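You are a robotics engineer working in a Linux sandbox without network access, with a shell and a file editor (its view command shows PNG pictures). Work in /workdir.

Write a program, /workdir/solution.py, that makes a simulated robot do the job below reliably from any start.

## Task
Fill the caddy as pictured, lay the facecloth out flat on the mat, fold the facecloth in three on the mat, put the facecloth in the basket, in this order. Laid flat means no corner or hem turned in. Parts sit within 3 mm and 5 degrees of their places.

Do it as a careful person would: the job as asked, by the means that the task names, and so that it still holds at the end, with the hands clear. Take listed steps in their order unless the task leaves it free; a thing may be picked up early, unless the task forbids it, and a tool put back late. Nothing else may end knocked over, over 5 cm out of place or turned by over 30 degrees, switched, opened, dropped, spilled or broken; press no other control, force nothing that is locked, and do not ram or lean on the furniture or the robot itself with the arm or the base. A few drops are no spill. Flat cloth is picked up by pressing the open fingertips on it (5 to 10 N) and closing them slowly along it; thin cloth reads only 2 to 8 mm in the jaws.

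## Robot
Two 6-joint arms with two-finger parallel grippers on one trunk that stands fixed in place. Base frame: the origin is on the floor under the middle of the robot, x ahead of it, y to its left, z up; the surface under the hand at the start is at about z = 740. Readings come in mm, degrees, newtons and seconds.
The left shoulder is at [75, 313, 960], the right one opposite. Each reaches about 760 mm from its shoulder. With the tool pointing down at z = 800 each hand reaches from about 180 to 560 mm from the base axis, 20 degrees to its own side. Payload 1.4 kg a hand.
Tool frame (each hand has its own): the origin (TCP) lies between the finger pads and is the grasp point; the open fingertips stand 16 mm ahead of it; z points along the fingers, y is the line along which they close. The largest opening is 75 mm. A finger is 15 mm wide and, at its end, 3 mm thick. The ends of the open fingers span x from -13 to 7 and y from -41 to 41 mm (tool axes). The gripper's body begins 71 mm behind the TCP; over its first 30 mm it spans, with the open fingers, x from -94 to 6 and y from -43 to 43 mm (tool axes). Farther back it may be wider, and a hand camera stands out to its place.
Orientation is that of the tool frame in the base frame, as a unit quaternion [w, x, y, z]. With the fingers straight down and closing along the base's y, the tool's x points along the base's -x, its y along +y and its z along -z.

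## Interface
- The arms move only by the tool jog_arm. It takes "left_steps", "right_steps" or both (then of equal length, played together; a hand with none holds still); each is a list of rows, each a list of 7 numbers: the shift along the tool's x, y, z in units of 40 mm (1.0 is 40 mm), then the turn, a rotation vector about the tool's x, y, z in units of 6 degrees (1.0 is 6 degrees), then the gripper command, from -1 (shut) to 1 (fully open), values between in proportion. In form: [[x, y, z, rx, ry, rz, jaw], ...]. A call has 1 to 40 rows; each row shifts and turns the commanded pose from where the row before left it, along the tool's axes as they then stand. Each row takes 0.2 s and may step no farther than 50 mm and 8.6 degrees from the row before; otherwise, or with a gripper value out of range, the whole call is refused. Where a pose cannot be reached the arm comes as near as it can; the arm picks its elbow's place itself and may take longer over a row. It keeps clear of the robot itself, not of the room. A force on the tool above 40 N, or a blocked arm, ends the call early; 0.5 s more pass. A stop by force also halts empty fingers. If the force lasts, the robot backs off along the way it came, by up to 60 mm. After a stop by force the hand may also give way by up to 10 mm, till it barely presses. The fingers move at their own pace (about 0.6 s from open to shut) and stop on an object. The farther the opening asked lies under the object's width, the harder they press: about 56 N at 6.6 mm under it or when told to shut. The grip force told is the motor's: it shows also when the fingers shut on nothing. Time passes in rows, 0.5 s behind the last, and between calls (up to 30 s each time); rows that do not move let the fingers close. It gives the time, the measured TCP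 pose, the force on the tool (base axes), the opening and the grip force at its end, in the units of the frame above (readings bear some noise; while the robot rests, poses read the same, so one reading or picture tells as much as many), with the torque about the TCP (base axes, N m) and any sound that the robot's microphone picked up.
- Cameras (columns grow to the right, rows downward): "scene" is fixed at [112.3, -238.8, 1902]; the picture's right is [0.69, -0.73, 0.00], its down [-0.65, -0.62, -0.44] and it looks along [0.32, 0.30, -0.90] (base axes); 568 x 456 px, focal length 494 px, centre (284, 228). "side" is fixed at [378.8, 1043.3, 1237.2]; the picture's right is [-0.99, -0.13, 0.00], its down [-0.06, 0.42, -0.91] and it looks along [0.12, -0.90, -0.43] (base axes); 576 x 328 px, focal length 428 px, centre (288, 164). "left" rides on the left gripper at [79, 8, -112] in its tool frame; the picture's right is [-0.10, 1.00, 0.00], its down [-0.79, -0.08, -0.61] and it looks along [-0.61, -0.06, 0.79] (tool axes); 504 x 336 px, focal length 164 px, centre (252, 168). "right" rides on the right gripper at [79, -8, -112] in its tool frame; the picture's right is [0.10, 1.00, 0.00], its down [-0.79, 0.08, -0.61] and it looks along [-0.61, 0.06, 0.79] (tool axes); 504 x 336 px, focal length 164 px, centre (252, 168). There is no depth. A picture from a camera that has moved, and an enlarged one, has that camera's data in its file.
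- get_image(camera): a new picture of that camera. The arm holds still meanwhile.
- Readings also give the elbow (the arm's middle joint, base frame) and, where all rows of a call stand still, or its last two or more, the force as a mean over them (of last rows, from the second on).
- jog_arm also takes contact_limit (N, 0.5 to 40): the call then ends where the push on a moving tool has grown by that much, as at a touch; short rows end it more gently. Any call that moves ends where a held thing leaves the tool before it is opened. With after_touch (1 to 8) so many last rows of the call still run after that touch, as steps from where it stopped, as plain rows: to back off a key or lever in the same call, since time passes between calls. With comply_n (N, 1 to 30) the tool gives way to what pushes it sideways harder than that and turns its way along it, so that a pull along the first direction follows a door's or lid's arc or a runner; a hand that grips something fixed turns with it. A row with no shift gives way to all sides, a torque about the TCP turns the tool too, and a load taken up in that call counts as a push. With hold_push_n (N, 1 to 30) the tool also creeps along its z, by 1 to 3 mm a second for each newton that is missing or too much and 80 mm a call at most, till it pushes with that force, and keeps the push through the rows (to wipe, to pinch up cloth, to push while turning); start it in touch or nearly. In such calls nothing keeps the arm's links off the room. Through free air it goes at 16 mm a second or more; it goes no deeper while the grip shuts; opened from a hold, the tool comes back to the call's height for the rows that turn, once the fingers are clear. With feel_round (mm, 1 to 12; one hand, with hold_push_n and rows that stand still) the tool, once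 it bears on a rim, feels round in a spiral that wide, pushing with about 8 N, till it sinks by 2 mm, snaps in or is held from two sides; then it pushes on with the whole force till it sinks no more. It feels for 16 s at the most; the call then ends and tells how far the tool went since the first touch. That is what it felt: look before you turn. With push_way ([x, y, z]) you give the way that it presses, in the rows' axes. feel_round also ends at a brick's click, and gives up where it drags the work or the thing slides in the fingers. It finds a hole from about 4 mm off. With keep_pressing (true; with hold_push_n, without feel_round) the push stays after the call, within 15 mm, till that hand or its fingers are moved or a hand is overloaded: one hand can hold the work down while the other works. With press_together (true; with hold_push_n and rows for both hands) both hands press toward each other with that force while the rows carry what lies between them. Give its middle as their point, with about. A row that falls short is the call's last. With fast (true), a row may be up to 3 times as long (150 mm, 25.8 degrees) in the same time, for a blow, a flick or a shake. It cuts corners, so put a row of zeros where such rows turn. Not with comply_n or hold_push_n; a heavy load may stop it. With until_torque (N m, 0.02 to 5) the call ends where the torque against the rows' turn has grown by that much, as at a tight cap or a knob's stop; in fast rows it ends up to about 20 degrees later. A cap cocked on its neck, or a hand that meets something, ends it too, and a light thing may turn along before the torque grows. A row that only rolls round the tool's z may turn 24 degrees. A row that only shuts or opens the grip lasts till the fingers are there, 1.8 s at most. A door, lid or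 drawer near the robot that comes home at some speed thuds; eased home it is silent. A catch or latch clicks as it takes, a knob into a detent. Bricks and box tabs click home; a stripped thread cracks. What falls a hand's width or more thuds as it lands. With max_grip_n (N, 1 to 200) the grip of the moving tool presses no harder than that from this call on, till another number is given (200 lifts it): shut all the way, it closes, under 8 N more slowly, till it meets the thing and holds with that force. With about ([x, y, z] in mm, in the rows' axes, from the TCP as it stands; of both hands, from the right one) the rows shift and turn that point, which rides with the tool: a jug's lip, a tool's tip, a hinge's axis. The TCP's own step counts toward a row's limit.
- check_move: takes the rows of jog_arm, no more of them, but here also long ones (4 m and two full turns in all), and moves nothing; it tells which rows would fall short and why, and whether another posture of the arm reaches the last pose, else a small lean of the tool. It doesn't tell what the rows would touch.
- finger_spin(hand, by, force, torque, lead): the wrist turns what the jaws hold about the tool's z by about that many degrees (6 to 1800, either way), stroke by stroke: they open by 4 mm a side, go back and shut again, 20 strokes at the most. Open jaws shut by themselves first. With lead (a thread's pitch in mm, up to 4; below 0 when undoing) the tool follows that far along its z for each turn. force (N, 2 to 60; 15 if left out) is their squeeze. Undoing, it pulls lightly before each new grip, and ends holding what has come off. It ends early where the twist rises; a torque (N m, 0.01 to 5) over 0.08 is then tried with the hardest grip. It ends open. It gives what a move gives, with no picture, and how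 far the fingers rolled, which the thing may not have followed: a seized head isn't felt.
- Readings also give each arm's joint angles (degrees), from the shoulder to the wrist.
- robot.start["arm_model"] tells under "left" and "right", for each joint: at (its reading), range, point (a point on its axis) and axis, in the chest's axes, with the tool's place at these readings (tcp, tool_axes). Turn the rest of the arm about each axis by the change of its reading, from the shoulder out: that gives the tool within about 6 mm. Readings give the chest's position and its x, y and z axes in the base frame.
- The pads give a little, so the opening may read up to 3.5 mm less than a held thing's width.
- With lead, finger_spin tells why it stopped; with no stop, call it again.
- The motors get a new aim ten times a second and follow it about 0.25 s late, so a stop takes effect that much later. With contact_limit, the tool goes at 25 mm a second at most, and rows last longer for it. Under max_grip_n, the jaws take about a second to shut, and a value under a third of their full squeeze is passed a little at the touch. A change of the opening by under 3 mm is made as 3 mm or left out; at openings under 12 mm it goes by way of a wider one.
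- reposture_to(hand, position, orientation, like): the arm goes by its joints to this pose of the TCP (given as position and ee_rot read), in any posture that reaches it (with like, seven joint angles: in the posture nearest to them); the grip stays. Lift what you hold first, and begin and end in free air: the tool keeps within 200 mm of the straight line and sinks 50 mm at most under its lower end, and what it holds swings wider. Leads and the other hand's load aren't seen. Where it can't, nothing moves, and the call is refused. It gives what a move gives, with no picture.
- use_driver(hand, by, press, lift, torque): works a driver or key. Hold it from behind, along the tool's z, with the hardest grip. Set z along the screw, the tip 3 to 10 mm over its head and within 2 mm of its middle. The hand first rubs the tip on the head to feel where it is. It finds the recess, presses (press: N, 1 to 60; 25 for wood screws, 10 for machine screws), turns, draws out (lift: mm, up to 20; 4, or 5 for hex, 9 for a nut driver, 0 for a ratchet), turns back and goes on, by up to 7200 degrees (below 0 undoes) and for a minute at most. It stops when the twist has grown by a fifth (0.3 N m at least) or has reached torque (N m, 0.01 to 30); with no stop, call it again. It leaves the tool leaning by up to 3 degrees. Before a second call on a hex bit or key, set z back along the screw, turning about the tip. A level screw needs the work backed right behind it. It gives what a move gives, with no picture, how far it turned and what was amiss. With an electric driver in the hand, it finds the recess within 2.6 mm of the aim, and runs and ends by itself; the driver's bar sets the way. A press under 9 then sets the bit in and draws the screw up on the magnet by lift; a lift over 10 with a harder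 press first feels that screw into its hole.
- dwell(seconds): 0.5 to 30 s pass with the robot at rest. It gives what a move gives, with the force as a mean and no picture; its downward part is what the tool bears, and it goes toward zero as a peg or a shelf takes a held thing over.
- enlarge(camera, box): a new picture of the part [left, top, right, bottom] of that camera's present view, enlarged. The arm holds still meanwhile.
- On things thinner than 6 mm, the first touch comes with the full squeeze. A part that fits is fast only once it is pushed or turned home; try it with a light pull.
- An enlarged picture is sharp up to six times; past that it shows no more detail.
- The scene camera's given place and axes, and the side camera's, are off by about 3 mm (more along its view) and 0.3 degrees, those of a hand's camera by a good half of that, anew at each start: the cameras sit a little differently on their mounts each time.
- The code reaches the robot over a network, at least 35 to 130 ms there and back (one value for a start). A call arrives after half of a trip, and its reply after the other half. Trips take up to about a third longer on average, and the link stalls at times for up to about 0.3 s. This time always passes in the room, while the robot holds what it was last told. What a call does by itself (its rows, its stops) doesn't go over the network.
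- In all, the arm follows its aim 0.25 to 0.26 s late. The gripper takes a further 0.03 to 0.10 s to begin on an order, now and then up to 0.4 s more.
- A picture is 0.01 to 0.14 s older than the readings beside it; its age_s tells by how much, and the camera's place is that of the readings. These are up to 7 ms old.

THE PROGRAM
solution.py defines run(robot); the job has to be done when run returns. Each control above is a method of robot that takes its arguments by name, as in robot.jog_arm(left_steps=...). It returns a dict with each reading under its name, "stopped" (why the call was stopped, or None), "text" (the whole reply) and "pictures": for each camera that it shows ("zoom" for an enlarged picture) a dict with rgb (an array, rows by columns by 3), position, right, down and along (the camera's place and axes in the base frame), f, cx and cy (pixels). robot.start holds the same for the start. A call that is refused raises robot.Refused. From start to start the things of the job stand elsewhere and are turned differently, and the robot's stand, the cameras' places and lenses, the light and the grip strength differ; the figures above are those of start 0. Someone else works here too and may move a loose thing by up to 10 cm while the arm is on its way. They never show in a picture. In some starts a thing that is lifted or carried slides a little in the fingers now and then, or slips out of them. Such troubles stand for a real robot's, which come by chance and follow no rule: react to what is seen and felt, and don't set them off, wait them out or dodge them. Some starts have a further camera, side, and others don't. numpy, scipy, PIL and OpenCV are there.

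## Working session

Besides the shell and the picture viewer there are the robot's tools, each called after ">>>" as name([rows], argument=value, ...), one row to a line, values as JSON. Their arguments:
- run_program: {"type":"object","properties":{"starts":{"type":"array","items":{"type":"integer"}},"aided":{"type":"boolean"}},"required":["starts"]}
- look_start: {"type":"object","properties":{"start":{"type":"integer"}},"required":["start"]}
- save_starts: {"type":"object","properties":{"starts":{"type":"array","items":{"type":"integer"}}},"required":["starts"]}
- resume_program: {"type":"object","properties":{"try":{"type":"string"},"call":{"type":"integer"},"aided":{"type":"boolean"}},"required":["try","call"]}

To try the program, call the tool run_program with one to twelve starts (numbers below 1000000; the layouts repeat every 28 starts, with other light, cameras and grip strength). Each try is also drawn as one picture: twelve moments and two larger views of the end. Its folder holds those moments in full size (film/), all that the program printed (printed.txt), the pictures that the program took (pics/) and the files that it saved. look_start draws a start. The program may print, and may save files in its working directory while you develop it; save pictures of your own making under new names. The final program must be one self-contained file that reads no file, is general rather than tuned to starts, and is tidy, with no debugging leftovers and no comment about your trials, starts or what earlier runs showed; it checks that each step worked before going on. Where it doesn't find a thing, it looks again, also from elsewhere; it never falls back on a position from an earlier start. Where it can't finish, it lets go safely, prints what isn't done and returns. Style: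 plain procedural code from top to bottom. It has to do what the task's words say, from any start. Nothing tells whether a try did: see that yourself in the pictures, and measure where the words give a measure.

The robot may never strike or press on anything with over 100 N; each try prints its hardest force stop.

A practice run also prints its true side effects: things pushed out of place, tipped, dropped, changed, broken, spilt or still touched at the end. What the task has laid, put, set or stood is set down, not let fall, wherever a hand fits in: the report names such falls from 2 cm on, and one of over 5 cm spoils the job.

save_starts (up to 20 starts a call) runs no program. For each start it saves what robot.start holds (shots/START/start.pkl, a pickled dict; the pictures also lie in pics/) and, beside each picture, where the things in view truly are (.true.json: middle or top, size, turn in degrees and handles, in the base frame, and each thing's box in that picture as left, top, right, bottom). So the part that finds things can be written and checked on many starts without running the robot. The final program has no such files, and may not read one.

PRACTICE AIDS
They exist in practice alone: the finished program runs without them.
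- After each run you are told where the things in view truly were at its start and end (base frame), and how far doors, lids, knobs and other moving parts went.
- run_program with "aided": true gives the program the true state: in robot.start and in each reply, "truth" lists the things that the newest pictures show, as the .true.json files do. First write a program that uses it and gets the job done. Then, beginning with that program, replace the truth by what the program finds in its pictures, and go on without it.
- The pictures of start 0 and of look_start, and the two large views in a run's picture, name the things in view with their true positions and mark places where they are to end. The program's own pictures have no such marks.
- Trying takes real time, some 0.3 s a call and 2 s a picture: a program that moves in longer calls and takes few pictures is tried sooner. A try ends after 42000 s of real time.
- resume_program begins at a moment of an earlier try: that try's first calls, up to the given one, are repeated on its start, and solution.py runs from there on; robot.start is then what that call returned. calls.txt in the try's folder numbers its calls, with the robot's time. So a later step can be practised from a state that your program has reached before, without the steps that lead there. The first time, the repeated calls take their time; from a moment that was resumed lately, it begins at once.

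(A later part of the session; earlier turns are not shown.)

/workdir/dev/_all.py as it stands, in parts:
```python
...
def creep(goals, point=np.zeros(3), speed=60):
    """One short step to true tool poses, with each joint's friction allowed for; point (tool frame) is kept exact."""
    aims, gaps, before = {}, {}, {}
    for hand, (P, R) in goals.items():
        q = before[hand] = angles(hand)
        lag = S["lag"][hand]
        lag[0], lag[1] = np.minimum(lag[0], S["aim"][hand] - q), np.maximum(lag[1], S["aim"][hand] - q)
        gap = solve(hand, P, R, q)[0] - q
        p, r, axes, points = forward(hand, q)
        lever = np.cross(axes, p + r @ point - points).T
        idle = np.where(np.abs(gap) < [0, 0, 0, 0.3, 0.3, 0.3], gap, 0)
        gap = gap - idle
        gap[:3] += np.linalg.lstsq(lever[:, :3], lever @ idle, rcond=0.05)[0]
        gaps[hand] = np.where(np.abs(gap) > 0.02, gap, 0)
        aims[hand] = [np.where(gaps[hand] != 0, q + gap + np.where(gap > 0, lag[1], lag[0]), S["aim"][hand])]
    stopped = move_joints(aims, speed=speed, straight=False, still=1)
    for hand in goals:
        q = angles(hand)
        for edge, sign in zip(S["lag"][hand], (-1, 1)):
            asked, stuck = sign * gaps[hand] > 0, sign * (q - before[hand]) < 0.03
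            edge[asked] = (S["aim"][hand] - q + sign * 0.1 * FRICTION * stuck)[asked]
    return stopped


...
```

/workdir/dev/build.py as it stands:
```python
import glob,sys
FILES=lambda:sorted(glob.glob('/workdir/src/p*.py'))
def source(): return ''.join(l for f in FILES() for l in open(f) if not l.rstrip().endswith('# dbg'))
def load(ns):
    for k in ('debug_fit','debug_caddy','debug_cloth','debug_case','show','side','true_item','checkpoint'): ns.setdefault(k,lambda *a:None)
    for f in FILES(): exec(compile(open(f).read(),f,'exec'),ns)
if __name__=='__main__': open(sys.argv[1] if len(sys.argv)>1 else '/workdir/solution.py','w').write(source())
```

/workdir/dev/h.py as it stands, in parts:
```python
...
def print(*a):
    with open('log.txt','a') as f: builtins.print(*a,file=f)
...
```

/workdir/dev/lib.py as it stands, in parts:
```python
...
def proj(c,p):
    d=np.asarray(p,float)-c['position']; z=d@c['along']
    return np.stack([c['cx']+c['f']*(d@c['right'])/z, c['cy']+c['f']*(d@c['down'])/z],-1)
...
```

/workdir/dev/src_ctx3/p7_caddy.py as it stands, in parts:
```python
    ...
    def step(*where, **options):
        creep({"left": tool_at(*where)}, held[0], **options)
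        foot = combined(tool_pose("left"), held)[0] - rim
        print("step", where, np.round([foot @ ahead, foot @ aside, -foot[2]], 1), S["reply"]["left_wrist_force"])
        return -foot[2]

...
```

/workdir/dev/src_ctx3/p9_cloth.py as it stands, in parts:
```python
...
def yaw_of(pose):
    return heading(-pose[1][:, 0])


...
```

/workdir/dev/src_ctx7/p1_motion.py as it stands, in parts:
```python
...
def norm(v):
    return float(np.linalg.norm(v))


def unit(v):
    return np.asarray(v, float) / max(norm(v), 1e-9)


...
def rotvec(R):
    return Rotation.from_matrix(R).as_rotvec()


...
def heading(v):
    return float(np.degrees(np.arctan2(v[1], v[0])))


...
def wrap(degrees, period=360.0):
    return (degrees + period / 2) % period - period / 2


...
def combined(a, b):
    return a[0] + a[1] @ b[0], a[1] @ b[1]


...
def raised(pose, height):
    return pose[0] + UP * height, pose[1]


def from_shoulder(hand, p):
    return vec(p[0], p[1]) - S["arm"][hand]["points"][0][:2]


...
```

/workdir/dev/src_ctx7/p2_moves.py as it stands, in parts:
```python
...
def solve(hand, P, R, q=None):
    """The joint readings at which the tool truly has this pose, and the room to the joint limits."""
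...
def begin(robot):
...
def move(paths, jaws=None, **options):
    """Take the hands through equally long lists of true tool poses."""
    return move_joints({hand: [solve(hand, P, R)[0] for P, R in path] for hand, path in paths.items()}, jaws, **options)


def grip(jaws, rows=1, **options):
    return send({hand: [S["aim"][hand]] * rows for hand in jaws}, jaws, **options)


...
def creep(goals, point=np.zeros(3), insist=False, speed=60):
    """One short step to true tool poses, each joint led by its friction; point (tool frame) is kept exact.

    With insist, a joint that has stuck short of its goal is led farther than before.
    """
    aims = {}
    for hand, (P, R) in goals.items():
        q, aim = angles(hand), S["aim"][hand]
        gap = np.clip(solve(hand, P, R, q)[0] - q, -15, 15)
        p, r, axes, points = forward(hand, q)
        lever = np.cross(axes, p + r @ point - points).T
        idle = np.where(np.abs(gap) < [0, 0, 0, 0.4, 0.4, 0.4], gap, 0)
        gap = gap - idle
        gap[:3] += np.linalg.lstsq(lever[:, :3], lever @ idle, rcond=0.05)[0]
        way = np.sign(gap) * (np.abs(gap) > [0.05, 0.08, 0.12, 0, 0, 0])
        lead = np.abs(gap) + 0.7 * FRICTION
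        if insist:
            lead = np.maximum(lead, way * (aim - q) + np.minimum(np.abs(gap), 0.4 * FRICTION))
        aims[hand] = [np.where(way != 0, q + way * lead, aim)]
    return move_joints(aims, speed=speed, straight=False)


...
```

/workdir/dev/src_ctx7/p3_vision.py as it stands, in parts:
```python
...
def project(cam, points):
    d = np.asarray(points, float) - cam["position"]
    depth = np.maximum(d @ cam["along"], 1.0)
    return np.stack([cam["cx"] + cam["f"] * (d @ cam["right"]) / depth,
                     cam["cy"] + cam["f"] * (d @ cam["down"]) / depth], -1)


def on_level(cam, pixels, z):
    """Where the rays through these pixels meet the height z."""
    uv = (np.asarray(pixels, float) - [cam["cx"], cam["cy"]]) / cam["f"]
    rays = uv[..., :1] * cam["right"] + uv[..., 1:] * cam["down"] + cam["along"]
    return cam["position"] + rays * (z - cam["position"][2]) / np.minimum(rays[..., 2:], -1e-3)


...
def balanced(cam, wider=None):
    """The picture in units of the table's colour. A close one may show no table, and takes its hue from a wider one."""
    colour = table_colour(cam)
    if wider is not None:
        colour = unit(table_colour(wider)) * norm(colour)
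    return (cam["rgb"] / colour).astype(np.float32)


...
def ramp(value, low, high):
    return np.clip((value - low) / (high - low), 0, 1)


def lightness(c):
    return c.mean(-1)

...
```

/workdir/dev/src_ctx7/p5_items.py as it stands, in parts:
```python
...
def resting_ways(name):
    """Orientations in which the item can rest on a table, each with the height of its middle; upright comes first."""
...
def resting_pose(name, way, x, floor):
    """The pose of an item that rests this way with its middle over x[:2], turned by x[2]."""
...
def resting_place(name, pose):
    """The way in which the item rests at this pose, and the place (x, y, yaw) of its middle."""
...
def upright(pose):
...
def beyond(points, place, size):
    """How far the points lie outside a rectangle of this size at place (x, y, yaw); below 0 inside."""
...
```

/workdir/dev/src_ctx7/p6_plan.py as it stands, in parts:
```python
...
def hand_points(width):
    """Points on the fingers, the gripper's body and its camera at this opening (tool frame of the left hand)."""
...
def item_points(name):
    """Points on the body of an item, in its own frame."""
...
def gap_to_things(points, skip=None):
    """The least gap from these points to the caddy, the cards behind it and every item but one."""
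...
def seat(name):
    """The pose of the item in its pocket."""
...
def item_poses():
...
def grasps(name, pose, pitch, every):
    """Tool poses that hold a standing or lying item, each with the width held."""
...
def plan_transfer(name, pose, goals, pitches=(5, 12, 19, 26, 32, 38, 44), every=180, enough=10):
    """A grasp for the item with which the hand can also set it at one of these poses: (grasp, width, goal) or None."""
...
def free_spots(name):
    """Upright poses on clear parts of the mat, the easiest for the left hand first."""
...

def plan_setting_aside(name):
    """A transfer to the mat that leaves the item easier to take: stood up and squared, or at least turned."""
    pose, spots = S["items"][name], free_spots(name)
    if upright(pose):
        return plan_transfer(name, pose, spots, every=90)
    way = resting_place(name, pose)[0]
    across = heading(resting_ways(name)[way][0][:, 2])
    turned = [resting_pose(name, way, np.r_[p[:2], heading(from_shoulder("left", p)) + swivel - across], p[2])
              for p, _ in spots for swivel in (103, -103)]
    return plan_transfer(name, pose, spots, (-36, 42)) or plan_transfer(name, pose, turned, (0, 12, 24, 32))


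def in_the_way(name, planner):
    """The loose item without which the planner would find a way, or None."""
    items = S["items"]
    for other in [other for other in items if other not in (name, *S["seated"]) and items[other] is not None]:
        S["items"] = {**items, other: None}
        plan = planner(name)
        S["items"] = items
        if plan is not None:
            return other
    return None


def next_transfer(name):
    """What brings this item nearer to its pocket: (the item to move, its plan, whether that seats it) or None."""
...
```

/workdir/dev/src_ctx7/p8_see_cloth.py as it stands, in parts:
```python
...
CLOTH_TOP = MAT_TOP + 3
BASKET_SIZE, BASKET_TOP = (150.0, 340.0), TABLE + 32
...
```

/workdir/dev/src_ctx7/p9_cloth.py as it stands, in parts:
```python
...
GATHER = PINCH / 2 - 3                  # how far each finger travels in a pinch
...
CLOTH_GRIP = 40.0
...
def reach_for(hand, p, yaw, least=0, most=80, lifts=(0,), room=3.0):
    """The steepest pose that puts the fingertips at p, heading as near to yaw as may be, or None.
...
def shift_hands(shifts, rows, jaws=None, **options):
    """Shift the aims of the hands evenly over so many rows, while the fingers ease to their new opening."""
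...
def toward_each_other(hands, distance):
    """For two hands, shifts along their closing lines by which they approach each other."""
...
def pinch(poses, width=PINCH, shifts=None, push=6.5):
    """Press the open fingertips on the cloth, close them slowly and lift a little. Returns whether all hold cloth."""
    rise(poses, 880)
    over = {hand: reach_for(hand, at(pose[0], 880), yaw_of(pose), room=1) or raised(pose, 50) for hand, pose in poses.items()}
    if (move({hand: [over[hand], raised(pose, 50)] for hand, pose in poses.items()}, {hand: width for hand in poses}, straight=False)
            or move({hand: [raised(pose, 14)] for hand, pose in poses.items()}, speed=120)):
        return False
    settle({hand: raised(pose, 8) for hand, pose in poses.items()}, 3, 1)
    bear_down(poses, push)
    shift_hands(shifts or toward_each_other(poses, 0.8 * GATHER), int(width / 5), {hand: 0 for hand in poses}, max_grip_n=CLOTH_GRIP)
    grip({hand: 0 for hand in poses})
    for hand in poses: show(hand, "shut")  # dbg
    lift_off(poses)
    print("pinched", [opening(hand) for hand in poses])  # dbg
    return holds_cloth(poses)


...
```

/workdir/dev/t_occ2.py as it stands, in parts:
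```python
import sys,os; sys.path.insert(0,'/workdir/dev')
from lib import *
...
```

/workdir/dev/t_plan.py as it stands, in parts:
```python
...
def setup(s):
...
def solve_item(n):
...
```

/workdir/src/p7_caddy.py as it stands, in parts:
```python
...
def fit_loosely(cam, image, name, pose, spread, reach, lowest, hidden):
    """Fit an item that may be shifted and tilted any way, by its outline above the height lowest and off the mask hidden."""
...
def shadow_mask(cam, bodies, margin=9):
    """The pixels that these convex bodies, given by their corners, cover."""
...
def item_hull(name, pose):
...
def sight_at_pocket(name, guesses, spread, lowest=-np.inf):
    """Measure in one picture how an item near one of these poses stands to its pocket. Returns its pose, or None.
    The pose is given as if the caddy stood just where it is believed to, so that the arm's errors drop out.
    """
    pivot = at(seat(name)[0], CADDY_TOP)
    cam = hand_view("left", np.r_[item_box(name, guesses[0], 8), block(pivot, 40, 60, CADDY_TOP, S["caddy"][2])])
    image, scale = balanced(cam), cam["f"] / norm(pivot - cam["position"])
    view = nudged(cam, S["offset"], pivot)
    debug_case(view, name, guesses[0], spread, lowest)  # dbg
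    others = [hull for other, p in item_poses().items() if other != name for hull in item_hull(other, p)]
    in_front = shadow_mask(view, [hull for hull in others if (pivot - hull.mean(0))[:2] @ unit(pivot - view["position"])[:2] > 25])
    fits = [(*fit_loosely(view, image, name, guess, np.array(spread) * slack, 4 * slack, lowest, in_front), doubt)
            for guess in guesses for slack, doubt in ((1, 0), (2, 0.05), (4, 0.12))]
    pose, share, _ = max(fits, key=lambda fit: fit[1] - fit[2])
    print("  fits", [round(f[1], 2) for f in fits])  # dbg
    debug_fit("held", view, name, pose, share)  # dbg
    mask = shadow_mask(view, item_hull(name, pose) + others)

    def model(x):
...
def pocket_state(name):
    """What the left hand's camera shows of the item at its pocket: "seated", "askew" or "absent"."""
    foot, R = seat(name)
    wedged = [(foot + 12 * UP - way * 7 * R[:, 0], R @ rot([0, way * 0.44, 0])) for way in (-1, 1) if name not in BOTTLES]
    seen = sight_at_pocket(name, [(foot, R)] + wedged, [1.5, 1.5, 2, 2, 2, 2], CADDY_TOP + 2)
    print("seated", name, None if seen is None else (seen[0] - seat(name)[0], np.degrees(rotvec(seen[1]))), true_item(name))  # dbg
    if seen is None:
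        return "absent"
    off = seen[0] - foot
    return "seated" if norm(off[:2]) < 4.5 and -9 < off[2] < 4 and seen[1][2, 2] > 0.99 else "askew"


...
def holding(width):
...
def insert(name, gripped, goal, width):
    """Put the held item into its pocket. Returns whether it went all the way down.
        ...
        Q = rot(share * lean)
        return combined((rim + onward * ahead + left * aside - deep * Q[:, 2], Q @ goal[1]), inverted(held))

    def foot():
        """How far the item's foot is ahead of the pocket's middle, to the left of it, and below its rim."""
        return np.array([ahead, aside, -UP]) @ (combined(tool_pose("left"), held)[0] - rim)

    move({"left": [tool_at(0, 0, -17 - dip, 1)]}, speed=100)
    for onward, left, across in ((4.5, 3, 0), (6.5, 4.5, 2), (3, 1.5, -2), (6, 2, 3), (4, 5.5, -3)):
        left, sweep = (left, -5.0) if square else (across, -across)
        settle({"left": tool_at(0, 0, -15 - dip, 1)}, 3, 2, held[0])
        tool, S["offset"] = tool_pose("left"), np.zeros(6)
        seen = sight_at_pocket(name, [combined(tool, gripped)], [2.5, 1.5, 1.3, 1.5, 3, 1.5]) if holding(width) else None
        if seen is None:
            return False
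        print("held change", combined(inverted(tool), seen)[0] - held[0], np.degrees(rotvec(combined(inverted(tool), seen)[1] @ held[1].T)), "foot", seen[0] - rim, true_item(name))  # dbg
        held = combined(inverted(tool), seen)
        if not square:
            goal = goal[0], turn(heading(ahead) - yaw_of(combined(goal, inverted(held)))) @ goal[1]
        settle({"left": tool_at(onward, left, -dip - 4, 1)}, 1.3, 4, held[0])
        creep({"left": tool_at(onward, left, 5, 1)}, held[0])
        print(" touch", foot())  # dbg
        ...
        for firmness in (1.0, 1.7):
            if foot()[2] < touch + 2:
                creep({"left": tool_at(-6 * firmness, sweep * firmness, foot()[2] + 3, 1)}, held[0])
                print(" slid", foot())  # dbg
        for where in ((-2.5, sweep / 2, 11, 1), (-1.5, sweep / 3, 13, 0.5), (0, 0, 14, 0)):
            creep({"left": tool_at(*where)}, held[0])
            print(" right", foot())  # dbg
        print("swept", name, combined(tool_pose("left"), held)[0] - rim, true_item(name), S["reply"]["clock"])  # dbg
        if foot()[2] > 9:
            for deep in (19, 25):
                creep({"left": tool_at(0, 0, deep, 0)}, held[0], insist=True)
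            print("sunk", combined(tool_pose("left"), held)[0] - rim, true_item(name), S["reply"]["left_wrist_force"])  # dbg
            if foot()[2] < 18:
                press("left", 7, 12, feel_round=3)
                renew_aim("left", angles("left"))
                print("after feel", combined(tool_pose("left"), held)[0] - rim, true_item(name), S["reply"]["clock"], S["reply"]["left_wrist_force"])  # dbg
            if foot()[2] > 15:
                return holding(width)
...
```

View /workdir/v/a.png

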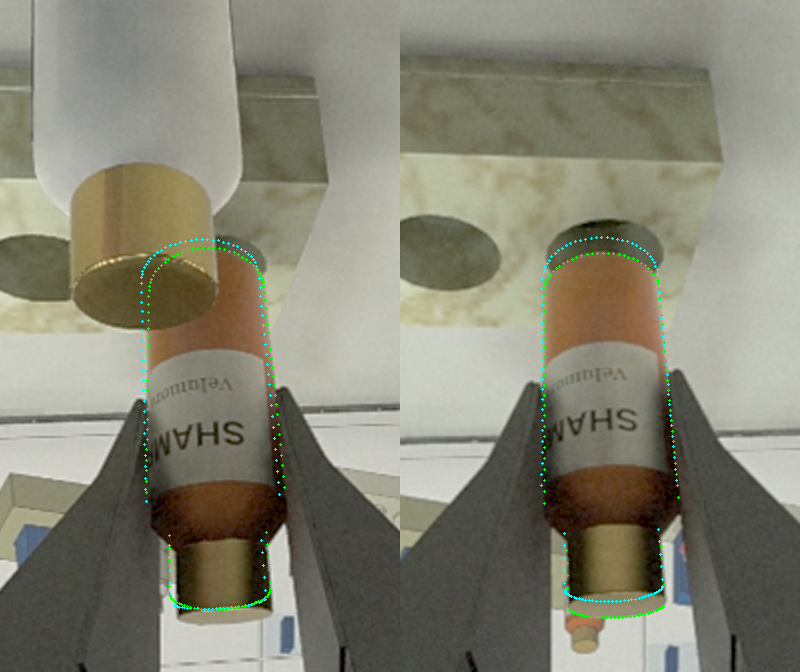

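```bash
cd /workdir && cat > dev/t_occ3.py <<'E'
import sys,os; sys.path.insert(0,'/workdir/dev')
from lib import *
import build; build.load(globals())
from multiprocessing import Pool
np.set_printoptions(precision=1,suppress=True,linewidth=200)
def one(f):
    D=pickle.load(open(f,'rb')); n=D['name']
    if D.get('case') is None: return None
    S.update(caddy=D['caddy'],mat=D['mat'],items=D['items'],seated=D['seated']); cam=D['cam']; im=balanced(cam)
    guess,spread,lowest=D['case']; pivot=at(seat(n)[0],CADDY_TOP)
    others=[hull for other,p in item_poses().items() if other!=n for hull in item_hull(other,p)]
    front=shadow_mask(cam,[hull for hull in others if (pivot-hull.mean(0))[:2]@unit((pivot-cam['position'])[:2])>25])
    def ch(p): return np.r_[p[0]-guess[0],np.degrees(rotvec(p[1]@guess[1].T))]
    out=[]
    for mode in (0,1):
        fits=[(*fit_loosely(cam,im,n,guess,np.array(spread)*(s if mode==0 else np.repeat([s,1],3)),4*s,lowest,front),d) for s,d in ((1,0),(2,0.05),(4,0.12))]
        p,sh,_=max(fits,key=lambda f:f[1]-f[2]); out.append((round(sh,2),ch(p)))
    return f[5:-9],n,'held' if lowest<0 else 'seat',out
with Pool(8) as P: R=[r for r in P.map(one,sorted(sum((glob.glob(p) for p in sys.argv[1:]),[]))) if r]
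for f,n,k,(a,b) in R:
    if np.abs(a[1]-b[1]).max()>1.2 or abs(a[0]-b[0])>0.08: print(f,n,k,a,b)
print(len(R))
E
OMP_NUM_THREADS=1 python3 dev/t_occ3.py 'runs/02[0234]_*/s*_held.pkl' 'runs/01[6-9]_*/s*_held.pkl' | sed 's/array//g; s/np.float64//g' | cut -c1-190
```

```text
016_start112/s14 lotion seat (0.88, ([-1.5,  1.5, -0.6,  0.7,  2.8,  1.4])) (0.88, ([-1. ,  1.4,  1.8,  0.3,  0.6,  0.2]))
016_start113/s19 soap held (0.82, ([-6.9, -0. ,  2.3,  0. ,  9.7, -0.2])) (0.58, ([-2.2, -0. ,  1.9, -0.1,  0. , -0. ]))
016_start114/s19 soap held (0.74, ([ 4.7, -0.6,  2.9, -0.7, -3.9, -0.9])) (0.7, ([ 3.9, -0.6,  3. , -0.7, -1.4, -0.8]))
016_start116/s34 dental kit held (0.57, ([ 1.3,  0.4, -9.3,  0.3,  1.4,  0.8])) (0.57, ([ 1.7,  0.2, -9.8,  0.1,  0.2,  0.2]))
016_start116/s35 dental kit held (0.73, ([  0.7,   0.5, -13.4,  -0.3,   2.6,  -1.1])) (0.76, ([  0.1,   0.7, -12.1,  -0.3,   1.7,   0. ]))
016_start120/s07 shampoo held (0.66, ([-9.2,  1.6,  0.6,  1.7, 10.4,  0. ])) (0.51, ([-4.6,  0.6,  3.1, -0.2,  2.5, -0. ]))
016_start120/s14 lotion held (0.67, ([-9.6,  0.2, -0.1, -0.2, 12.1, -0.1])) (0.51, ([-13.3,   0.6,   8.3,  -0.8,   2. ,  -0.1]))
016_start120/s20 soap held (0.63, ([-7.9, -1.5, -0.8, -1.4,  3.9, -0.6])) (0.56, ([-7.5, -0.6, -0. , -0.3,  0.1, -0.8]))
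016_start120/s21 soap seat (0.64, ([ 1.3, -0.2,  5.6, -0.1,  2.4, -0.3])) (0.65, ([ 1.8, -0.2,  5.9, -0.1,  0.7, -0.3]))
016_start120/s22 soap seat (0.71, ([-0.3, -1.7,  9.8, -2.7,  2.4, -1.4])) (0.69, ([-0.3, -0.9, 10.7, -1.5,  0.3, -1.2]))
016_start120/s29 soap seat (0.71, ([ 1.8,  0.1,  6.3, -0.1,  2. , -0.4])) (0.72, ([ 2.2,  0.2,  6.5, -0.1,  0.6, -0.4]))
016_start120/s33 soap seat (0.72, ([ 1.4,  0.4,  6. , -0. ,  2.3, -0.3])) (0.72, ([ 2.1,  0.4,  6.1, -0. ,  0.7, -0.3]))
016_start120/s37 soap seat (0.68, ([ 0.6, -1.7,  7.4, -2.5,  1.2, -1.3])) (0.69, ([ 1.8,  0.3,  6.3,  0.3,  0.7, -0.2]))
016_start120/s45 soap seat (0.69, ([ 1.6,  0.3,  5.5, -0.4,  2.2, -0.5])) (0.7, ([ 1.2,  0.3,  6.8, -0.3,  0.4, -0.5]))
016_start120/s49 soap seat (0.71, ([ 1.4,  1.5,  5.4,  0.2,  2.2, -0.2])) (0.72, ([ 1.4,  1.6,  6.5,  0.2,  0.5, -0.2]))
016_start120/s57 soap seat (0.62, ([-0. ,  0.9,  0.9, -0.2, -0. ,  0. ])) (0.69, ([ 0.7, -0.2,  7.4, -1.7,  0.6, -1.1]))
017_start125/s13 lotion seat (0.77, ([-1.3, -1.3, -0.7,  0.2,  0.5,  0.2])) (0.62, ([-0. , -1. , -0.9,  0.5, -0.2,  0. ]))
017_start125/s21 dental kit held (0.61, ([ 0.4,  0.2,  0.9,  0.9,  1.5, -0.2])) (0.6, ([ 0.9,  0.1,  0.7,  0.6, -0.1, -0.3]))
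017_start129/s07 shampoo seat (0.83, ([ 4.8,  2.1, -1.6,  1.3, -2.9, -0.5])) (0.68, ([ 0. ,  0.5, -0.7,  0.2,  0.1,  0. ]))
017_start132/s21 dental kit held (0.51, ([ 1.5,  0.7, -1.8,  0.8,  2.4,  0.2])) (0.48, ([ 1.2,  0.5, -0.9,  0.2, -0.3, -0.1]))
017_start133/s06 shampoo held (0.77, ([ 2.1, -0.5,  1.5,  0.1, -2.9, -0.1])) (0.72, ([ 1.9, -0.5,  1.2,  0.3, -0.6,  0. ]))
017_start135/s07 shampoo seat (0.71, ([ 0.1,  0.3, -1.1, -0.3,  0.1,  0. ])) (0.79, ([ 1. ,  0.8, -1.7, -0. , -0. ,  0. ]))
017_start135/s26 soap held (0.87, ([-1.1, -0.3,  0.2,  0.3,  1.9,  0.8])) (0.73, ([-0.5, -0.5,  0. ,  0. ,  0.3,  0.1]))
020_start138/s13 lotion seat (0.88, ([-3.6,  0.3, -0.9,  0.3,  2.9,  2.6])) (0.96, ([-1.9,  0. ,  0. , -0.1,  0.6,  0.3]))
020_start138/s18 soap seat (1.0, ([-0.2,  1.4, -1.6,  0.3,  1.9, -0.5])) (0.95, ([-0.4,  1. , -1. , -0.5,  0.4, -0.9]))
020_start141/s07 shampoo seat (0.58, ([ 2.5,  1.4, -1.1,  0.9,  0. , -0.4])) (0.46, ([ 0.5,  0. , -0.4, -0.3,  0.6, -0. ]))
020_start141/s18 soap held (0.66, ([-3.1, -0.5, -1. , -0. ,  3.9,  0.4])) (0.68, ([-1.7, -0.3, -1.6,  0.4,  2.4,  0.5]))
020_start143/s08 shampoo held (0.67, ([-2. ,  0.6, -9.1,  0.2,  2.1,  0.1])) (0.54, ([-0.1,  0.2,  0.1,  0.1,  0. ,  0. ]))
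020_start144/s18 soap held (0.75, ([ 1.5,  0.9, -2.1,  0.5, -3. , -0.1])) (0.67, ([ 0. ,  0.6, -0.7,  0.3,  0.2,  0.3]))
020_start145/s21 dental kit held (0.79, ([ 1.9,  0.5, -0.4,  0.1,  0.8,  0.1])) (0.91, ([ 6.9,  0.7, -3.7,  0.1, -1.1,  0.8]))
020_start145/s22 dental kit held (0.73, ([-0.3, -0.2, -0.6, -0.2,  0. ,  0.1])) (0.93, ([ 3.1, -0.3, -2.8, -0.5, -1.7, -0.4]))
020_start148/s12 lotion held (0.62, ([ 2.4, -0.7,  0.3, -1.7,  4.6, -0.3])) (0.55, ([ 2.2, -0.5,  0.9,  0.4,  1.5,  0.1]))
023_start152/s77 dental kit held (0.61, ([ 2.3,  1.6, -1.5,  0.8,  0.7, -0.8])) (0.59, ([ 0.6,  0.9,  0.3,  0.2,  1.8, -0.4]))
023_start153/s46 soap held (0.74, ([-0.9,  0.1,  1.8,  0.8,  0.7,  0. ])) (0.62, ([-0. ,  0. ,  1.4,  0.6, -0.4, -0. ]))
023_start153/s54 dental kit held (0.82, ([-9.5, -0.6,  3.7, -0.3,  9.5,  2.9])) (0.7, ([-9.8, -0.9,  5.4,  0.2,  3.6,  1.3]))
023_start153/s57 dental kit held (0.57, ([ 0.9, -0.1, -0.4, -0.2, -1.1, -1.3])) (0.48, ([ 0.8,  0.3, -0.4,  0.1, -0.2,  0.3]))
023_start153/s58 dental kit held (0.59, ([-0.8, -0.7, -3.1, -0.4,  3.4,  0.3])) (0.49, ([-2.3,  0.1, -0.6, -0.1, -0.4, -0.1]))
023_start154/s21 lotion seat (0.88, ([-3.2, -1.2, -1. ,  0.4,  1.7, -0.4])) (1.0, ([-2.3, -1.2, -0.4,  0.3,  0.5, -0. ]))
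023_start155/s13 lotion seat (0.81, ([-2.7, -0. , -0.9,  0.4,  2.3,  0.4])) (0.77, ([-1.3, -0.1, -0.4,  0.3,  0.6,  0.1]))
023_start157/s33 soap held (0.44, ([ 5. , -0.9,  6.5,  0.7, -4.3, -0.4])) (0.3, ([ 0.2, -0.2,  0.2,  0.5,  0.2,  0.3]))
023_start157/s34 soap seat (0.7, ([-2.5, -3.6,  3.9, -3. , -2.1, -4.4])) (0.46, ([ 0.2, -0.4,  0.2,  0.5,  0.5, -0.4]))
024_start158/s48 dental kit held (0.72, ([-1.1,  0. ,  0.6, -0.2, -0.4, -1.8])) (0.71, ([-0.4,  0.3, -0.5, -0.1,  0.1, -0.5]))
024_start159/s66 shampoo held (0.81, ([ 3.5,  1.8,  1.8,  1.8, -9.5,  0.1])) (0.54, ([-0.6,  0.8,  0.1, -0.2, -0.5, -0. ]))
024_start159/s67 shampoo seat (0.44, ([-2.8, -0.5, -8.1,  3.2, -3.5, -0.2])) (0.47, ([-4.2, -2.5, -9.3,  0.4, -0.4,  0. ]))
024_start179/s30 dental kit held (0.59, ([0.9, 0.7, 0.4, 1. , 1. , 0. ])) (0.69, ([1.1, 1. , 0.2, 1.1, 1. , 0.3]))
024_start182/s08 shampoo seat (0.83, ([-3.4,  0.5, -1.2,  0.4,  2.4,  0.1])) (0.88, ([-1.4,  0.3, -0.9,  0.2,  0.5, -0. ]))
510
```

```bash
cd /workdir && python3 - <<'E'
p='src/p2_moves.py'; s=open(p).read()
s=s.replace('''        gap = np.clip(solve(hand, P, R, q)[0] - q, -15, 15)
''','''        gap = solve(hand, P, R, q)[0] - q
        gap *= 15 / max(15, np.abs(gap).max())
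''')
open(p,'w').write(s)
p='src/p7_caddy.py'; s=open(p).read()
s=s.replace('''    if seen is None:
        return "absent"
    off = seen[0] - foot
    return "seated" if norm(off[:2]) < 4.5 and -9 < off[2] < 4 and seen[1][2, 2] > 0.99 else "askew"
''','''    if seen is None or seen[0][2] < POCKET_FLOOR - 5:
        return "absent"
    off = seen[0] - foot
    return "seated" if norm(off[:2]) < 4.5 and off[2] < 4 and seen[1][2, 2] > 0.99 else "askew"
''')
s=s.replace('''    for onward, left, across in ((4.5, 3, 0), (6.5, 4.5, 2), (3, 1.5, -2), (6, 2, 3), (4, 5.5, -3)):
''','''    for attempt, (onward, left, across) in enumerate(((4.5, 3, 0), (6.5, 4.5, 2), (3, 1.5, -2), (6, 2, 3), (4, 5.5, -3))):
''')
s=s.replace('''        seen = sight_at_pocket(name, [combined(tool, gripped)], [2.5, 1.5, 1.3, 1.5, 3, 1.5]) if holding(width) else None
''','''        spread = [2.5, 1.5, 1.3, 1.5, 3 if attempt else 1.3, 1.5]
        seen = sight_at_pocket(name, [combined(tool, gripped)], spread) if holding(width) else None
''')
s=s.replace('''        if foot()[2] > 9:
''','''        if foot()[2] > 9 and norm(foot()[:2]) < 10:
''')
s=s.replace('''@ unit(pivot - view["position"])[:2] > 25])''','''@ unit((pivot - view["position"])[:2]) > 25])''')
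open(p,'w').write(s)
E
grep -h "^swept" runs/02[034]_*/log.txt | awk -F'[][]' '{split($2,a," "); if (a[3]<-9) print sqrt(a[1]^2+a[2]^2)}' | sort -n | tail -5 | tr '\n' ' '; cat dev/t_reach.py | head -20
```

```text
2.35372 2.80179 3.51283 3.83275 17.1493 import sys; sys.path.insert(0,'/workdir/dev')
from t_plan import *
import t_plan; G=t_plan.__dict__
LOG=[]; LAST={}
def mv(paths,*a,**k):
    n=len(list(paths.values())[0])
    LOG.append('['+' '.join('/'.join(f"{pitch_of(paths[h][i]):.0f}" for h in paths) for i in range(n))+']')
    for h in paths:
        LAST[h]=paths[h][-1]
        for i,p in enumerate(paths[h]):
            if not clear_of_things(h,p): LOG.append(f'NEAR{h[0]}{i}')
    if len(paths)==2:
        g=min(hands_apart({h:paths[h][i] for h in paths}) for i in range(n))
        if g<30: LOG.append(f'APART{g:.0f}')
def so(push):
    for h,(P,R) in LAST.items():
        p=(P+SIDE[h]*38*R[:,1],R)
        if not clear_of_things(h,p): LOG.append('NEAROUT'+h[0])
        if not reachable(h,[p,raised(p,25)],0): LOG.append('OUTREACH'+h[0])
    LOG.append('y'+'/'.join(f"{yaw_of(p):.0f}" for p in LAST.values()))
```

```bash
cd /workdir && cat dev/t_plan.py | head -24; cat > dev/t_stand.py <<'E'
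import sys,time; sys.path.insert(0,'/workdir/dev')
from t_plan import *
from multiprocessing import Pool
def one(a):
    mx,my,name,way=a
    class Rb: start=pickle.load(open('/workdir/shots/0/start.pkl','rb'))
    begin(Rb); S['mat']=vec(mx,my,0); S['caddy']=vec(mx+80,my+300,0); S['items']={}
    spots=free_spots(name); across=heading(resting_ways(name)[way][0][:,2]); out=[]; t=time.time()
    for p,_ in spots:
        row=''
        for sw in (103,-103):
            x=np.r_[p[:2],heading(from_shoulder('left',p))+sw-across]
            ok=[plan_transfer(name,resting_pose(name,way,x+d,p[2]),spots,(-36,42)) is not None for d in ([0,0,0],[0,0,6],[0,0,-6])]
            row+=str(sum(ok))
        out.append(f"{norm(from_shoulder('left',p)):.0f}:{row}")
    return a,out,round((time.time()-t)/24,2)
with Pool(8) as P:
    for r in P.map(one,[(mx,my,n,1) for mx in (420,470,520,570) for my in (-40,110) for n in ('shampoo','soap','dental kit')]): print(*r)
E
OMP_NUM_THREADS=1 python3 dev/t_stand.py
```

```text
import sys; sys.path.insert(0,'/workdir/dev')
from lib import *
import build,time; build.load(globals())
np.set_printoptions(precision=0,suppress=True,linewidth=200)
TN={'shampoo':'orange shampoo bottle','lotion':'white lotion bottle','soap':'pink soap pack','dental kit':'blue dental kit'}
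class R_: pass
def setup(s):
    r=R_(); r.start=load(s); begin(r); T=truth(s); m=T['mat_top']['top']; S['mat']=vec(m[0],m[1],0); S['caddy']=S['mat']+[80,300,0]
    S['items']={n:(at(T[TN[n]]['centre'],TABLE),turn(T[TN[n]]['yaw']+90)) for n in ITEMS}
    S['basket']=np.r_[T['basket_top']['top'][:2],T['basket_top']['yaw']+90]
def solve_item(n):
    out=''
    for k in range(5):
        t=next_transfer(n)
        if t is None: return out+'NONE'
        m,p,direct=t; pose=S['items'][m]
        if direct: return out+f"y{yaw_of(p[0]):.0f}>{yaw_of(combined(p[2],combined(inverted(pose),p[0]))):.0f} p{pitch_of(p[0]):.0f}"
        out+=('' if m==n else '*')+('A' if upright(pose) else 'U' if upright(p[2]) else 'T'); S['items'][m]=p[2]
    return out+'LOOP'
if __name__=='__main__':
  rng=np.random.default_rng(1)
  for s in range(28):
    setup(s); out=[]; t=time.time()
    for n in ITEMS:
(420, -40, 'shampoo', 1) ['369:33', '364:33', '403:33', '405:33'] 1.02
(420, -40, 'soap', 1) ['369:33', '364:33', '403:33', '405:33'] 0.98
(420, -40, 'dental kit', 1) ['369:33', '364:33', '403:33', '405:33'] 0.99
(420, 110, 'shampoo', 1) ['383:33', '389:33', '364:33', '347:33'] 1.08
(420, 110, 'soap', 1) ['383:33', '389:33', '364:33', '347:33'] 1.06
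(420, 110, 'dental kit', 1) ['383:33', '389:33', '364:33', '347:33'] 1.05
(470, -40, 'shampoo', 1) ['364:33', '403:33', '405:33', '440:33'] 1.14
(470, -40, 'soap', 1) ['364:33', '403:33', '405:33', '440:33'] 1.13
(470, -40, 'dental kit', 1) ['364:33', '403:33', '405:33', '440:33'] 1.22
(470, 110, 'shampoo', 1) ['383:33', '389:33', '364:33', '396:33'] 1.22
(470, 110, 'soap', 1) ['383:33', '389:33', '364:33', '396:33'] 1.2
(470, 110, 'dental kit', 1) ['383:33', '389:33', '364:33', '396:33'] 1.25
(520, -40, 'shampoo', 1) ['405:33', '440:33', '448:33', '480:33'] 1.29
(520, -40, 'soap', 1) ['405:33', '440:33', '448:33', '480:33'] 1.34
(520, -40, 'dental kit', 1) ['405:33', '440:33', '448:33', '480:33'] 1.31
(520, 110, 'shampoo', 1) ['389:33', '364:33', '396:33', '411:33'] 1.29
(520, 110, 'soap', 1) ['389:33', '364:33', '396:33', '411:33'] 1.21
(520, 110, 'dental kit', 1) ['389:33', '364:33', '396:33', '411:33'] 1.19
(570, -40, 'shampoo', 1) ['448:33', '480:33', '492:33', '517:33'] 1.19
(570, -40, 'soap', 1) ['448:33', '480:33', '492:33', '517:33'] 1.12
(570, -40, 'dental kit', 1) ['448:33', '480:33', '492:33', '517:33'] 1.12
(570, 110, 'shampoo', 1) ['396:33', '411:33', '434:33', '446:33'] 1.07
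(570, 110, 'soap', 1) ['396:33', '411:33', '434:33', '446:33'] 1.05
(570, 110, 'dental kit', 1) ['396:33', '411:33', '434:33', '446:33'] 1.05
```

```bash
cd /workdir && python3 - <<'E'
p='src/p6_plan.py'; s=open(p).read()
old=s[s.index('def plan_setting_aside'):s.index('def in_the_way')]
new='''def plan_setting_aside(name):
    """A transfer to the mat that leaves the item easier to take: stood up and squared, or laid so that it can be stood up."""
    pose, spots = S["items"][name], free_spots(name)
    if upright(pose):
        return plan_transfer(name, pose, spots, every=90)

    def standing_up(lying):
        return plan_transfer(name, lying, spots, (-36, 42))

    way, place = resting_place(name, pose)
    across = heading(resting_ways(name)[way][0][:, 2])
    turned = [resting_pose(name, way, np.r_[p[:2], heading(from_shoulder("left", p)) + swivel - across], p[2])
              for p, _ in spots for swivel in (103, -103) if norm(p[:2] - place[:2]) > 25]
    plans = ((plan_transfer(name, pose, [goal], (0, 12, 24, 32)), goal) for goal in turned)
    return standing_up(pose) or next((plan for plan, goal in plans if plan and standing_up(goal)), None)


'''
s=s.replace(old,new); open(p,'w').write(s)
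E
sed -n 24,40p dev/t_plan.py; cat > dev/t_stand.py <<'E'
import sys,time; sys.path.insert(0,'/workdir/dev')
from t_plan import *
from multiprocessing import Pool
def one(s):
    rng=np.random.default_rng(s); out=[]; t=time.time()
    for n in ITEMS:
        setup(s); k=list(ITEMS).index(n); S['seated']=list(ITEMS)[:k]
        for _ in range(50):
            a=rng.uniform(0,0.8); p=(1-a)*S['items'][n][0][:2]+a*seat(n)[0][:2]+rng.normal(0,25,2)
            pose=resting_pose(n,int(rng.integers(1,len(resting_ways(n)))),np.r_[p,rng.uniform(0,360)],TABLE)
            if gap_to_things(item_points(n)@pose[1].T+pose[0],n)>1: break
        S['items'][n]=pose; out.append(solve_item(n).split('y')[0] or 'direct')
    return s,out,round(time.time()-t)
with Pool(8) as P:
    for r in P.map(one,range(28)): print(*r)
E
OMP_NUM_THREADS=1 python3 dev/t_stand.py
```

```text
    for n in ITEMS:
        if len(sys.argv)>1:
            p=S['items'][n][0]; S['items'][n]=resting_pose(n,1,np.r_[p[:2],rng.uniform(0,360)],TABLE)
        out.append(solve_item(n).ljust(16)); S['seated'].append(n)
    print(s,int(S['caddy'][0]),'|'.join(out),round(time.time()-t,1))
0 ['NONE', 'U', 'TU', 'U'] 6
1 ['NONE', 'TU', 'U', 'TU'] 9
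2 ['TU', 'TU', 'U', 'TU'] 9
3 ['U', 'U', 'NONE', 'U'] 4
4 ['U', 'U', 'TU', 'U'] 5
5 ['TU', 'TU', 'TU', 'U'] 12
6 ['NONE', 'NONE', 'TU', 'TU'] 9
7 ['*ATU', 'TU', 'NONE', 'TU'] 14
8 ['U', 'TU', 'TU', 'U'] 9
9 ['*AU', 'U', 'TU', 'U'] 10
10 ['TU', 'TU', 'U', 'TU'] 13
11 ['TU', 'TU', 'U', 'NONE'] 10
12 ['*ATU', 'TU', 'TU', 'U'] 14
13 ['*AU', 'TU', 'U', 'U'] 9
14 ['TU', 'TU', 'TU', 'TU'] 11
15 ['TU', '*ATU', 'U', 'U'] 8
16 ['TU', 'U', 'TU', 'U'] 6
17 ['U', 'TU', 'NONE', 'U'] 6
18 ['TU', 'TU', 'U', 'U'] 10
19 ['U', '*AU', 'TU', 'TU'] 13
20 ['U', 'TU', 'NONE', 'U'] 9
21 ['NONE', 'U', 'TU*A', 'U'] 11
22 ['U', 'TU', 'U', 'U'] 9
23 ['TU', 'NONE', 'U', 'U'] 5
24 ['NONE', '*AU', '*AU', 'U'] 8
25 ['NONE', 'U', 'U', 'U'] 6
26 ['U', 'U', 'U', 'TU'] 5
27 ['TU', 'NONE', 'U', 'U'] 4
```

```bash
cd /workdir && cat > dev/t_stand2.py <<'E'
import sys,time; sys.path.insert(0,'/workdir/dev')
from t_plan import *
from multiprocessing import Pool
def one(s):
    rng=np.random.default_rng(s); out=[]
    for n in ITEMS:
        setup(s); k=list(ITEMS).index(n); S['seated']=list(ITEMS)[:k]
        for _ in range(50):
            a=rng.uniform(0,0.8); p=(1-a)*S['items'][n][0][:2]+a*seat(n)[0][:2]+rng.normal(0,25,2)
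            pose=resting_pose(n,int(rng.integers(1,len(resting_ways(n)))),np.r_[p,rng.uniform(0,360)],TABLE)
            if gap_to_things(item_points(n)@pose[1].T+pose[0],n)>1: break
        S['items'][n]=pose
        if next_transfer(n) is None:
            rows=[]
            for pitch in (0,12,24,32):
                for g,w in grasps(n,pose,pitch,180):
                    pts=hand_points(w+16)@g[1].T+g[0]
                    rows.append(f"{gap_to_things(pts,n):.0f}/{min(solve('left',*q)[1] for q in (g,raised(g,45))):.0f}")
            out.append(f"{s} {n} r{norm(from_shoulder('left',p)):.0f} sw{wrap(heading(pose[1][:,2])-heading(from_shoulder('left',p)),180):.0f} gap{gap_to_things(item_points(n)@pose[1].T+pose[0],n):.0f} cad{beyond(item_points(n)@pose[1].T+pose[0],S['caddy'],CADDY_SIZE).min():.0f} "+' '.join(rows))
    return out
with Pool(8) as P:
    for r in P.map(one,range(28)):
        for l in r: print(l)
E
OMP_NUM_THREADS=1 python3 dev/t_stand2.py
```

```text
0 shampoo r451 sw82 gap4 cad4 -11/16 -10/15 -10/15 -10/16 -9/14 -10/16 -9/11 -10/16
1 shampoo r531 sw78 gap9 cad9 -5/-9 -3/3 -5/-1 -5/-4 -4/5 -5/-14 -2/6 -6/-21
3 soap r563 sw-85 gap12 cad12 -2/-20 -2/-24 -2/-22 -4/-21 -2/-26 -4/-20 -2/-30 -4/-20
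6 shampoo r478 sw-3 gap15 cad15 1/-166 2/6 1/-172 1/14 2/-180 1/19 2/-188 1/22
6 lotion r435 sw69 gap2 cad2 -11/15 -9/11 -9/17 -9/6 -7/19 -9/0 -8/20 -8/-12
7 soap r480 sw4 gap2 cad2 -7/-0 4/-165 -0/13 2/-171 1/18 0/-180 2/21 -3/-188
11 dental kit r490 sw-26 gap1 cad1 -5/-99 -9/2 -5/-108 -9/12 -5/-120 -5/17 -8/-130 -5/20
17 soap r450 sw-52 gap3 cad3 -10/12 -1/-21 -3/16 -2/-34 -2/19 -4/-49 -1/21 -4/-60
20 soap r472 sw-64 gap4 cad4 -8/10 -6/5 -8/13 -6/1 -4/16 -5/-14 -5/17 -8/-26
21 shampoo r527 sw-49 gap7 cad7 -4/-18 -2/-30 -3/4 -3/-42 -3/11 -4/-60 -2/14 -5/-74
23 lotion r428 sw51 gap6 cad6 -5/15 -2/-20 -5/18 -5/-34 -4/21 -5/-49 -2/22 -6/-60
24 shampoo r542 sw-81 gap4 cad4 -9/-5 -9/-13 -9/-10 -9/-7 -9/-16 -9/-4 -9/-21 -9/-3
25 shampoo r482 sw39 gap3 cad3 -3/6 1/-59 -2/13 -1/-70 -2/17 -2/-83 -1/19 -2/-94
27 lotion r435 sw22 gap9 cad9 -2/13 3/-105 1/18 1/-115 2/22 0/-126 3/24 -0/-134
```

```bash
cd /workdir && python3 dev/build.py && python3 dev/lint.py; grep -n "dbg\|debug_\|true_item\|checkpoint\|print(" solution.py; python3 -c "
import ast;ast.parse(open('/workdir/solution.py').read())"; awk 'length>130' solution.py; cp solution.py dev/final_v2.py
```

```text
unused globals ['run']
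1977 lines; longest 134
1977:    print("Done." if undone is None else f"Not done: {undone}.")
    rim = (np.abs(lighter) / 0.15 + np.maximum(0, step[..., 2] - step[..., 1]) / 0.08) * on_top * ramp(lightness(outer), 0.15, 0.25)
    in_front = shadow_mask(view, [hull for hull in others if (pivot - hull.mean(0))[:2] @ unit((pivot - view["position"])[:2]) > 25])
        gaps = [gap_to_things(points @ (R0 @ rot(s * rotvec(R0.T @ R1))).T + P0 + s * (P1 - P0), name) for s in np.linspace(0, 1, 25)]
    at_rim = on_level(S["scene"], project(S["scene"], np.c_[cloth["outline"], np.full(len(cloth["outline"]), CLOTH_TOP)]), BASKET_TOP)
    if (move({hand: [over[hand], raised(pose, 50)] for hand, pose in poses.items()}, {hand: width for hand in poses}, straight=False)
    shift_hands(shifts or toward_each_other(poses, 0.8 * GATHER), int(width / 5), {hand: 0 for hand in poses}, max_grip_n=CLOTH_GRIP)
```

```bash
cd /workdir && python3 - <<'E'
def sub(p,a,b):
    s=open(p).read(); assert a in s,(p,a); open(p,'w').write(s.replace(a,b))
sub('src/p4_world.py','''    rim = (np.abs(lighter) / 0.15 + np.maximum(0, step[..., 2] - step[..., 1]) / 0.08) * on_top * ramp(lightness(outer), 0.15, 0.25)
''','''    rim = (np.abs(lighter) / 0.15 + np.maximum(0, step[..., 2] - step[..., 1]) / 0.08) * on_top \\
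        * ramp(lightness(outer), 0.15, 0.25)
''')
sub('src/p7_caddy.py','''    in_front = shadow_mask(view, [hull for hull in others if (pivot - hull.mean(0))[:2] @ unit((pivot - view["position"])[:2]) > 25])
''','''    away = unit((pivot - view["position"])[:2])
    in_front = shadow_mask(view, [hull for hull in others if (pivot - hull.mean(0))[:2] @ away > 25])
''')
sub('src/p7_caddy.py','''        gaps = [gap_to_things(points @ (R0 @ rot(s * rotvec(R0.T @ R1))).T + P0 + s * (P1 - P0), name) for s in np.linspace(0, 1, 25)]
''','''        gaps = [gap_to_things(points @ (R0 @ rot(s * rotvec(R0.T @ R1))).T + P0 + s * (P1 - P0), name)
                for s in np.linspace(0, 1, 25)]
''')
sub('src/p8_see_cloth.py','''    at_rim = on_level(S["scene"], project(S["scene"], np.c_[cloth["outline"], np.full(len(cloth["outline"]), CLOTH_TOP)]), BASKET_TOP)
''','''    pixels = project(S["scene"], [at(p, CLOTH_TOP) for p in cloth["outline"]])
    at_rim = on_level(S["scene"], pixels, BASKET_TOP)
''')
sub('src/p9_cloth.py','''    over = {hand: reach_for(hand, at(pose[0], 880), yaw_of(pose), room=1) or raised(pose, 50) for hand, pose in poses.items()}
    if (move({hand: [over[hand], raised(pose, 50)] for hand, pose in poses.items()}, {hand: width for hand in poses}, straight=False)
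''','''    ways = {hand: [reach_for(hand, at(pose[0], 880), yaw_of(pose), room=1) or raised(pose, 50), raised(pose, 50)]
            for hand, pose in poses.items()}
    if (move(ways, {hand: width for hand in poses}, straight=False)
''')
sub('src/p9_cloth.py','''    shift_hands(shifts or toward_each_other(poses, 0.8 * GATHER), int(width / 5), {hand: 0 for hand in poses}, max_grip_n=CLOTH_GRIP)
    grip({hand: 0 for hand in poses})
''','''    shut = {hand: 0 for hand in poses}
    shift_hands(shifts or toward_each_other(poses, 0.8 * GATHER), int(width / 5), shut, max_grip_n=CLOTH_GRIP)
    grip(shut)
''')
E
python3 dev/build.py && python3 dev/lint.py; cp solution.py dev/final_v2.py; grep -n "#" solution.py | grep -v "^.*# -----" | cut -c1-150
```

```text
unused globals ['run']
1983 lines; longest 129
11:JOINTS = [0, 1, 3, 4, 5, 6]                 # the third reading belongs to no real joint
14:TIP = np.array([-3.0, 0.0, 16.0])           # middle of the fingertips, tool frame
16:S = {}                                      # the robot, its last reply and what has been learnt
145:# What lies between the readings and the truth: joint offsets, shift and tilt of the arm's base,
146:# shift and tilt of the hand camera on its mount.
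150:FRICTION = vec(0.22, 0.85, 0.6, 0.65, 0.55, 0.55)       # degrees by which each joint trails its command
769:# Each has its origin at the middle of its foot, and its x along the longer side of its pocket.
1236:ITEM_GRIP = 22.0            # newtons: firm, but kind to a carton
1423:CLOTH = 290.0               # side of the facecloth
1583:PINCH = 40.0                            # opening of the fingers before a pinch
1584:GATHER = PINCH / 2 - 3                  # how far each finger travels in a pinch
1585:SIDE_INSET, HEM_INSET = 26, 17          # where a corner is pinched
1763:SLANT = 28.0                # a cloth laid this far askew offers one of its sides to the hands
1764:TRIES = 22                  # moves allowed for getting the cloth flat
1878:# The way of the pinched hem in a fold: how far short of the far hem, and how high above the cloth.
1916:    # The inner finger rests on the cloth and stays put, while the outer one, rolled lower, sweeps the layers to it.
1947:ROUNDS = 4                  # how often the cloth may be laid out afresh
```

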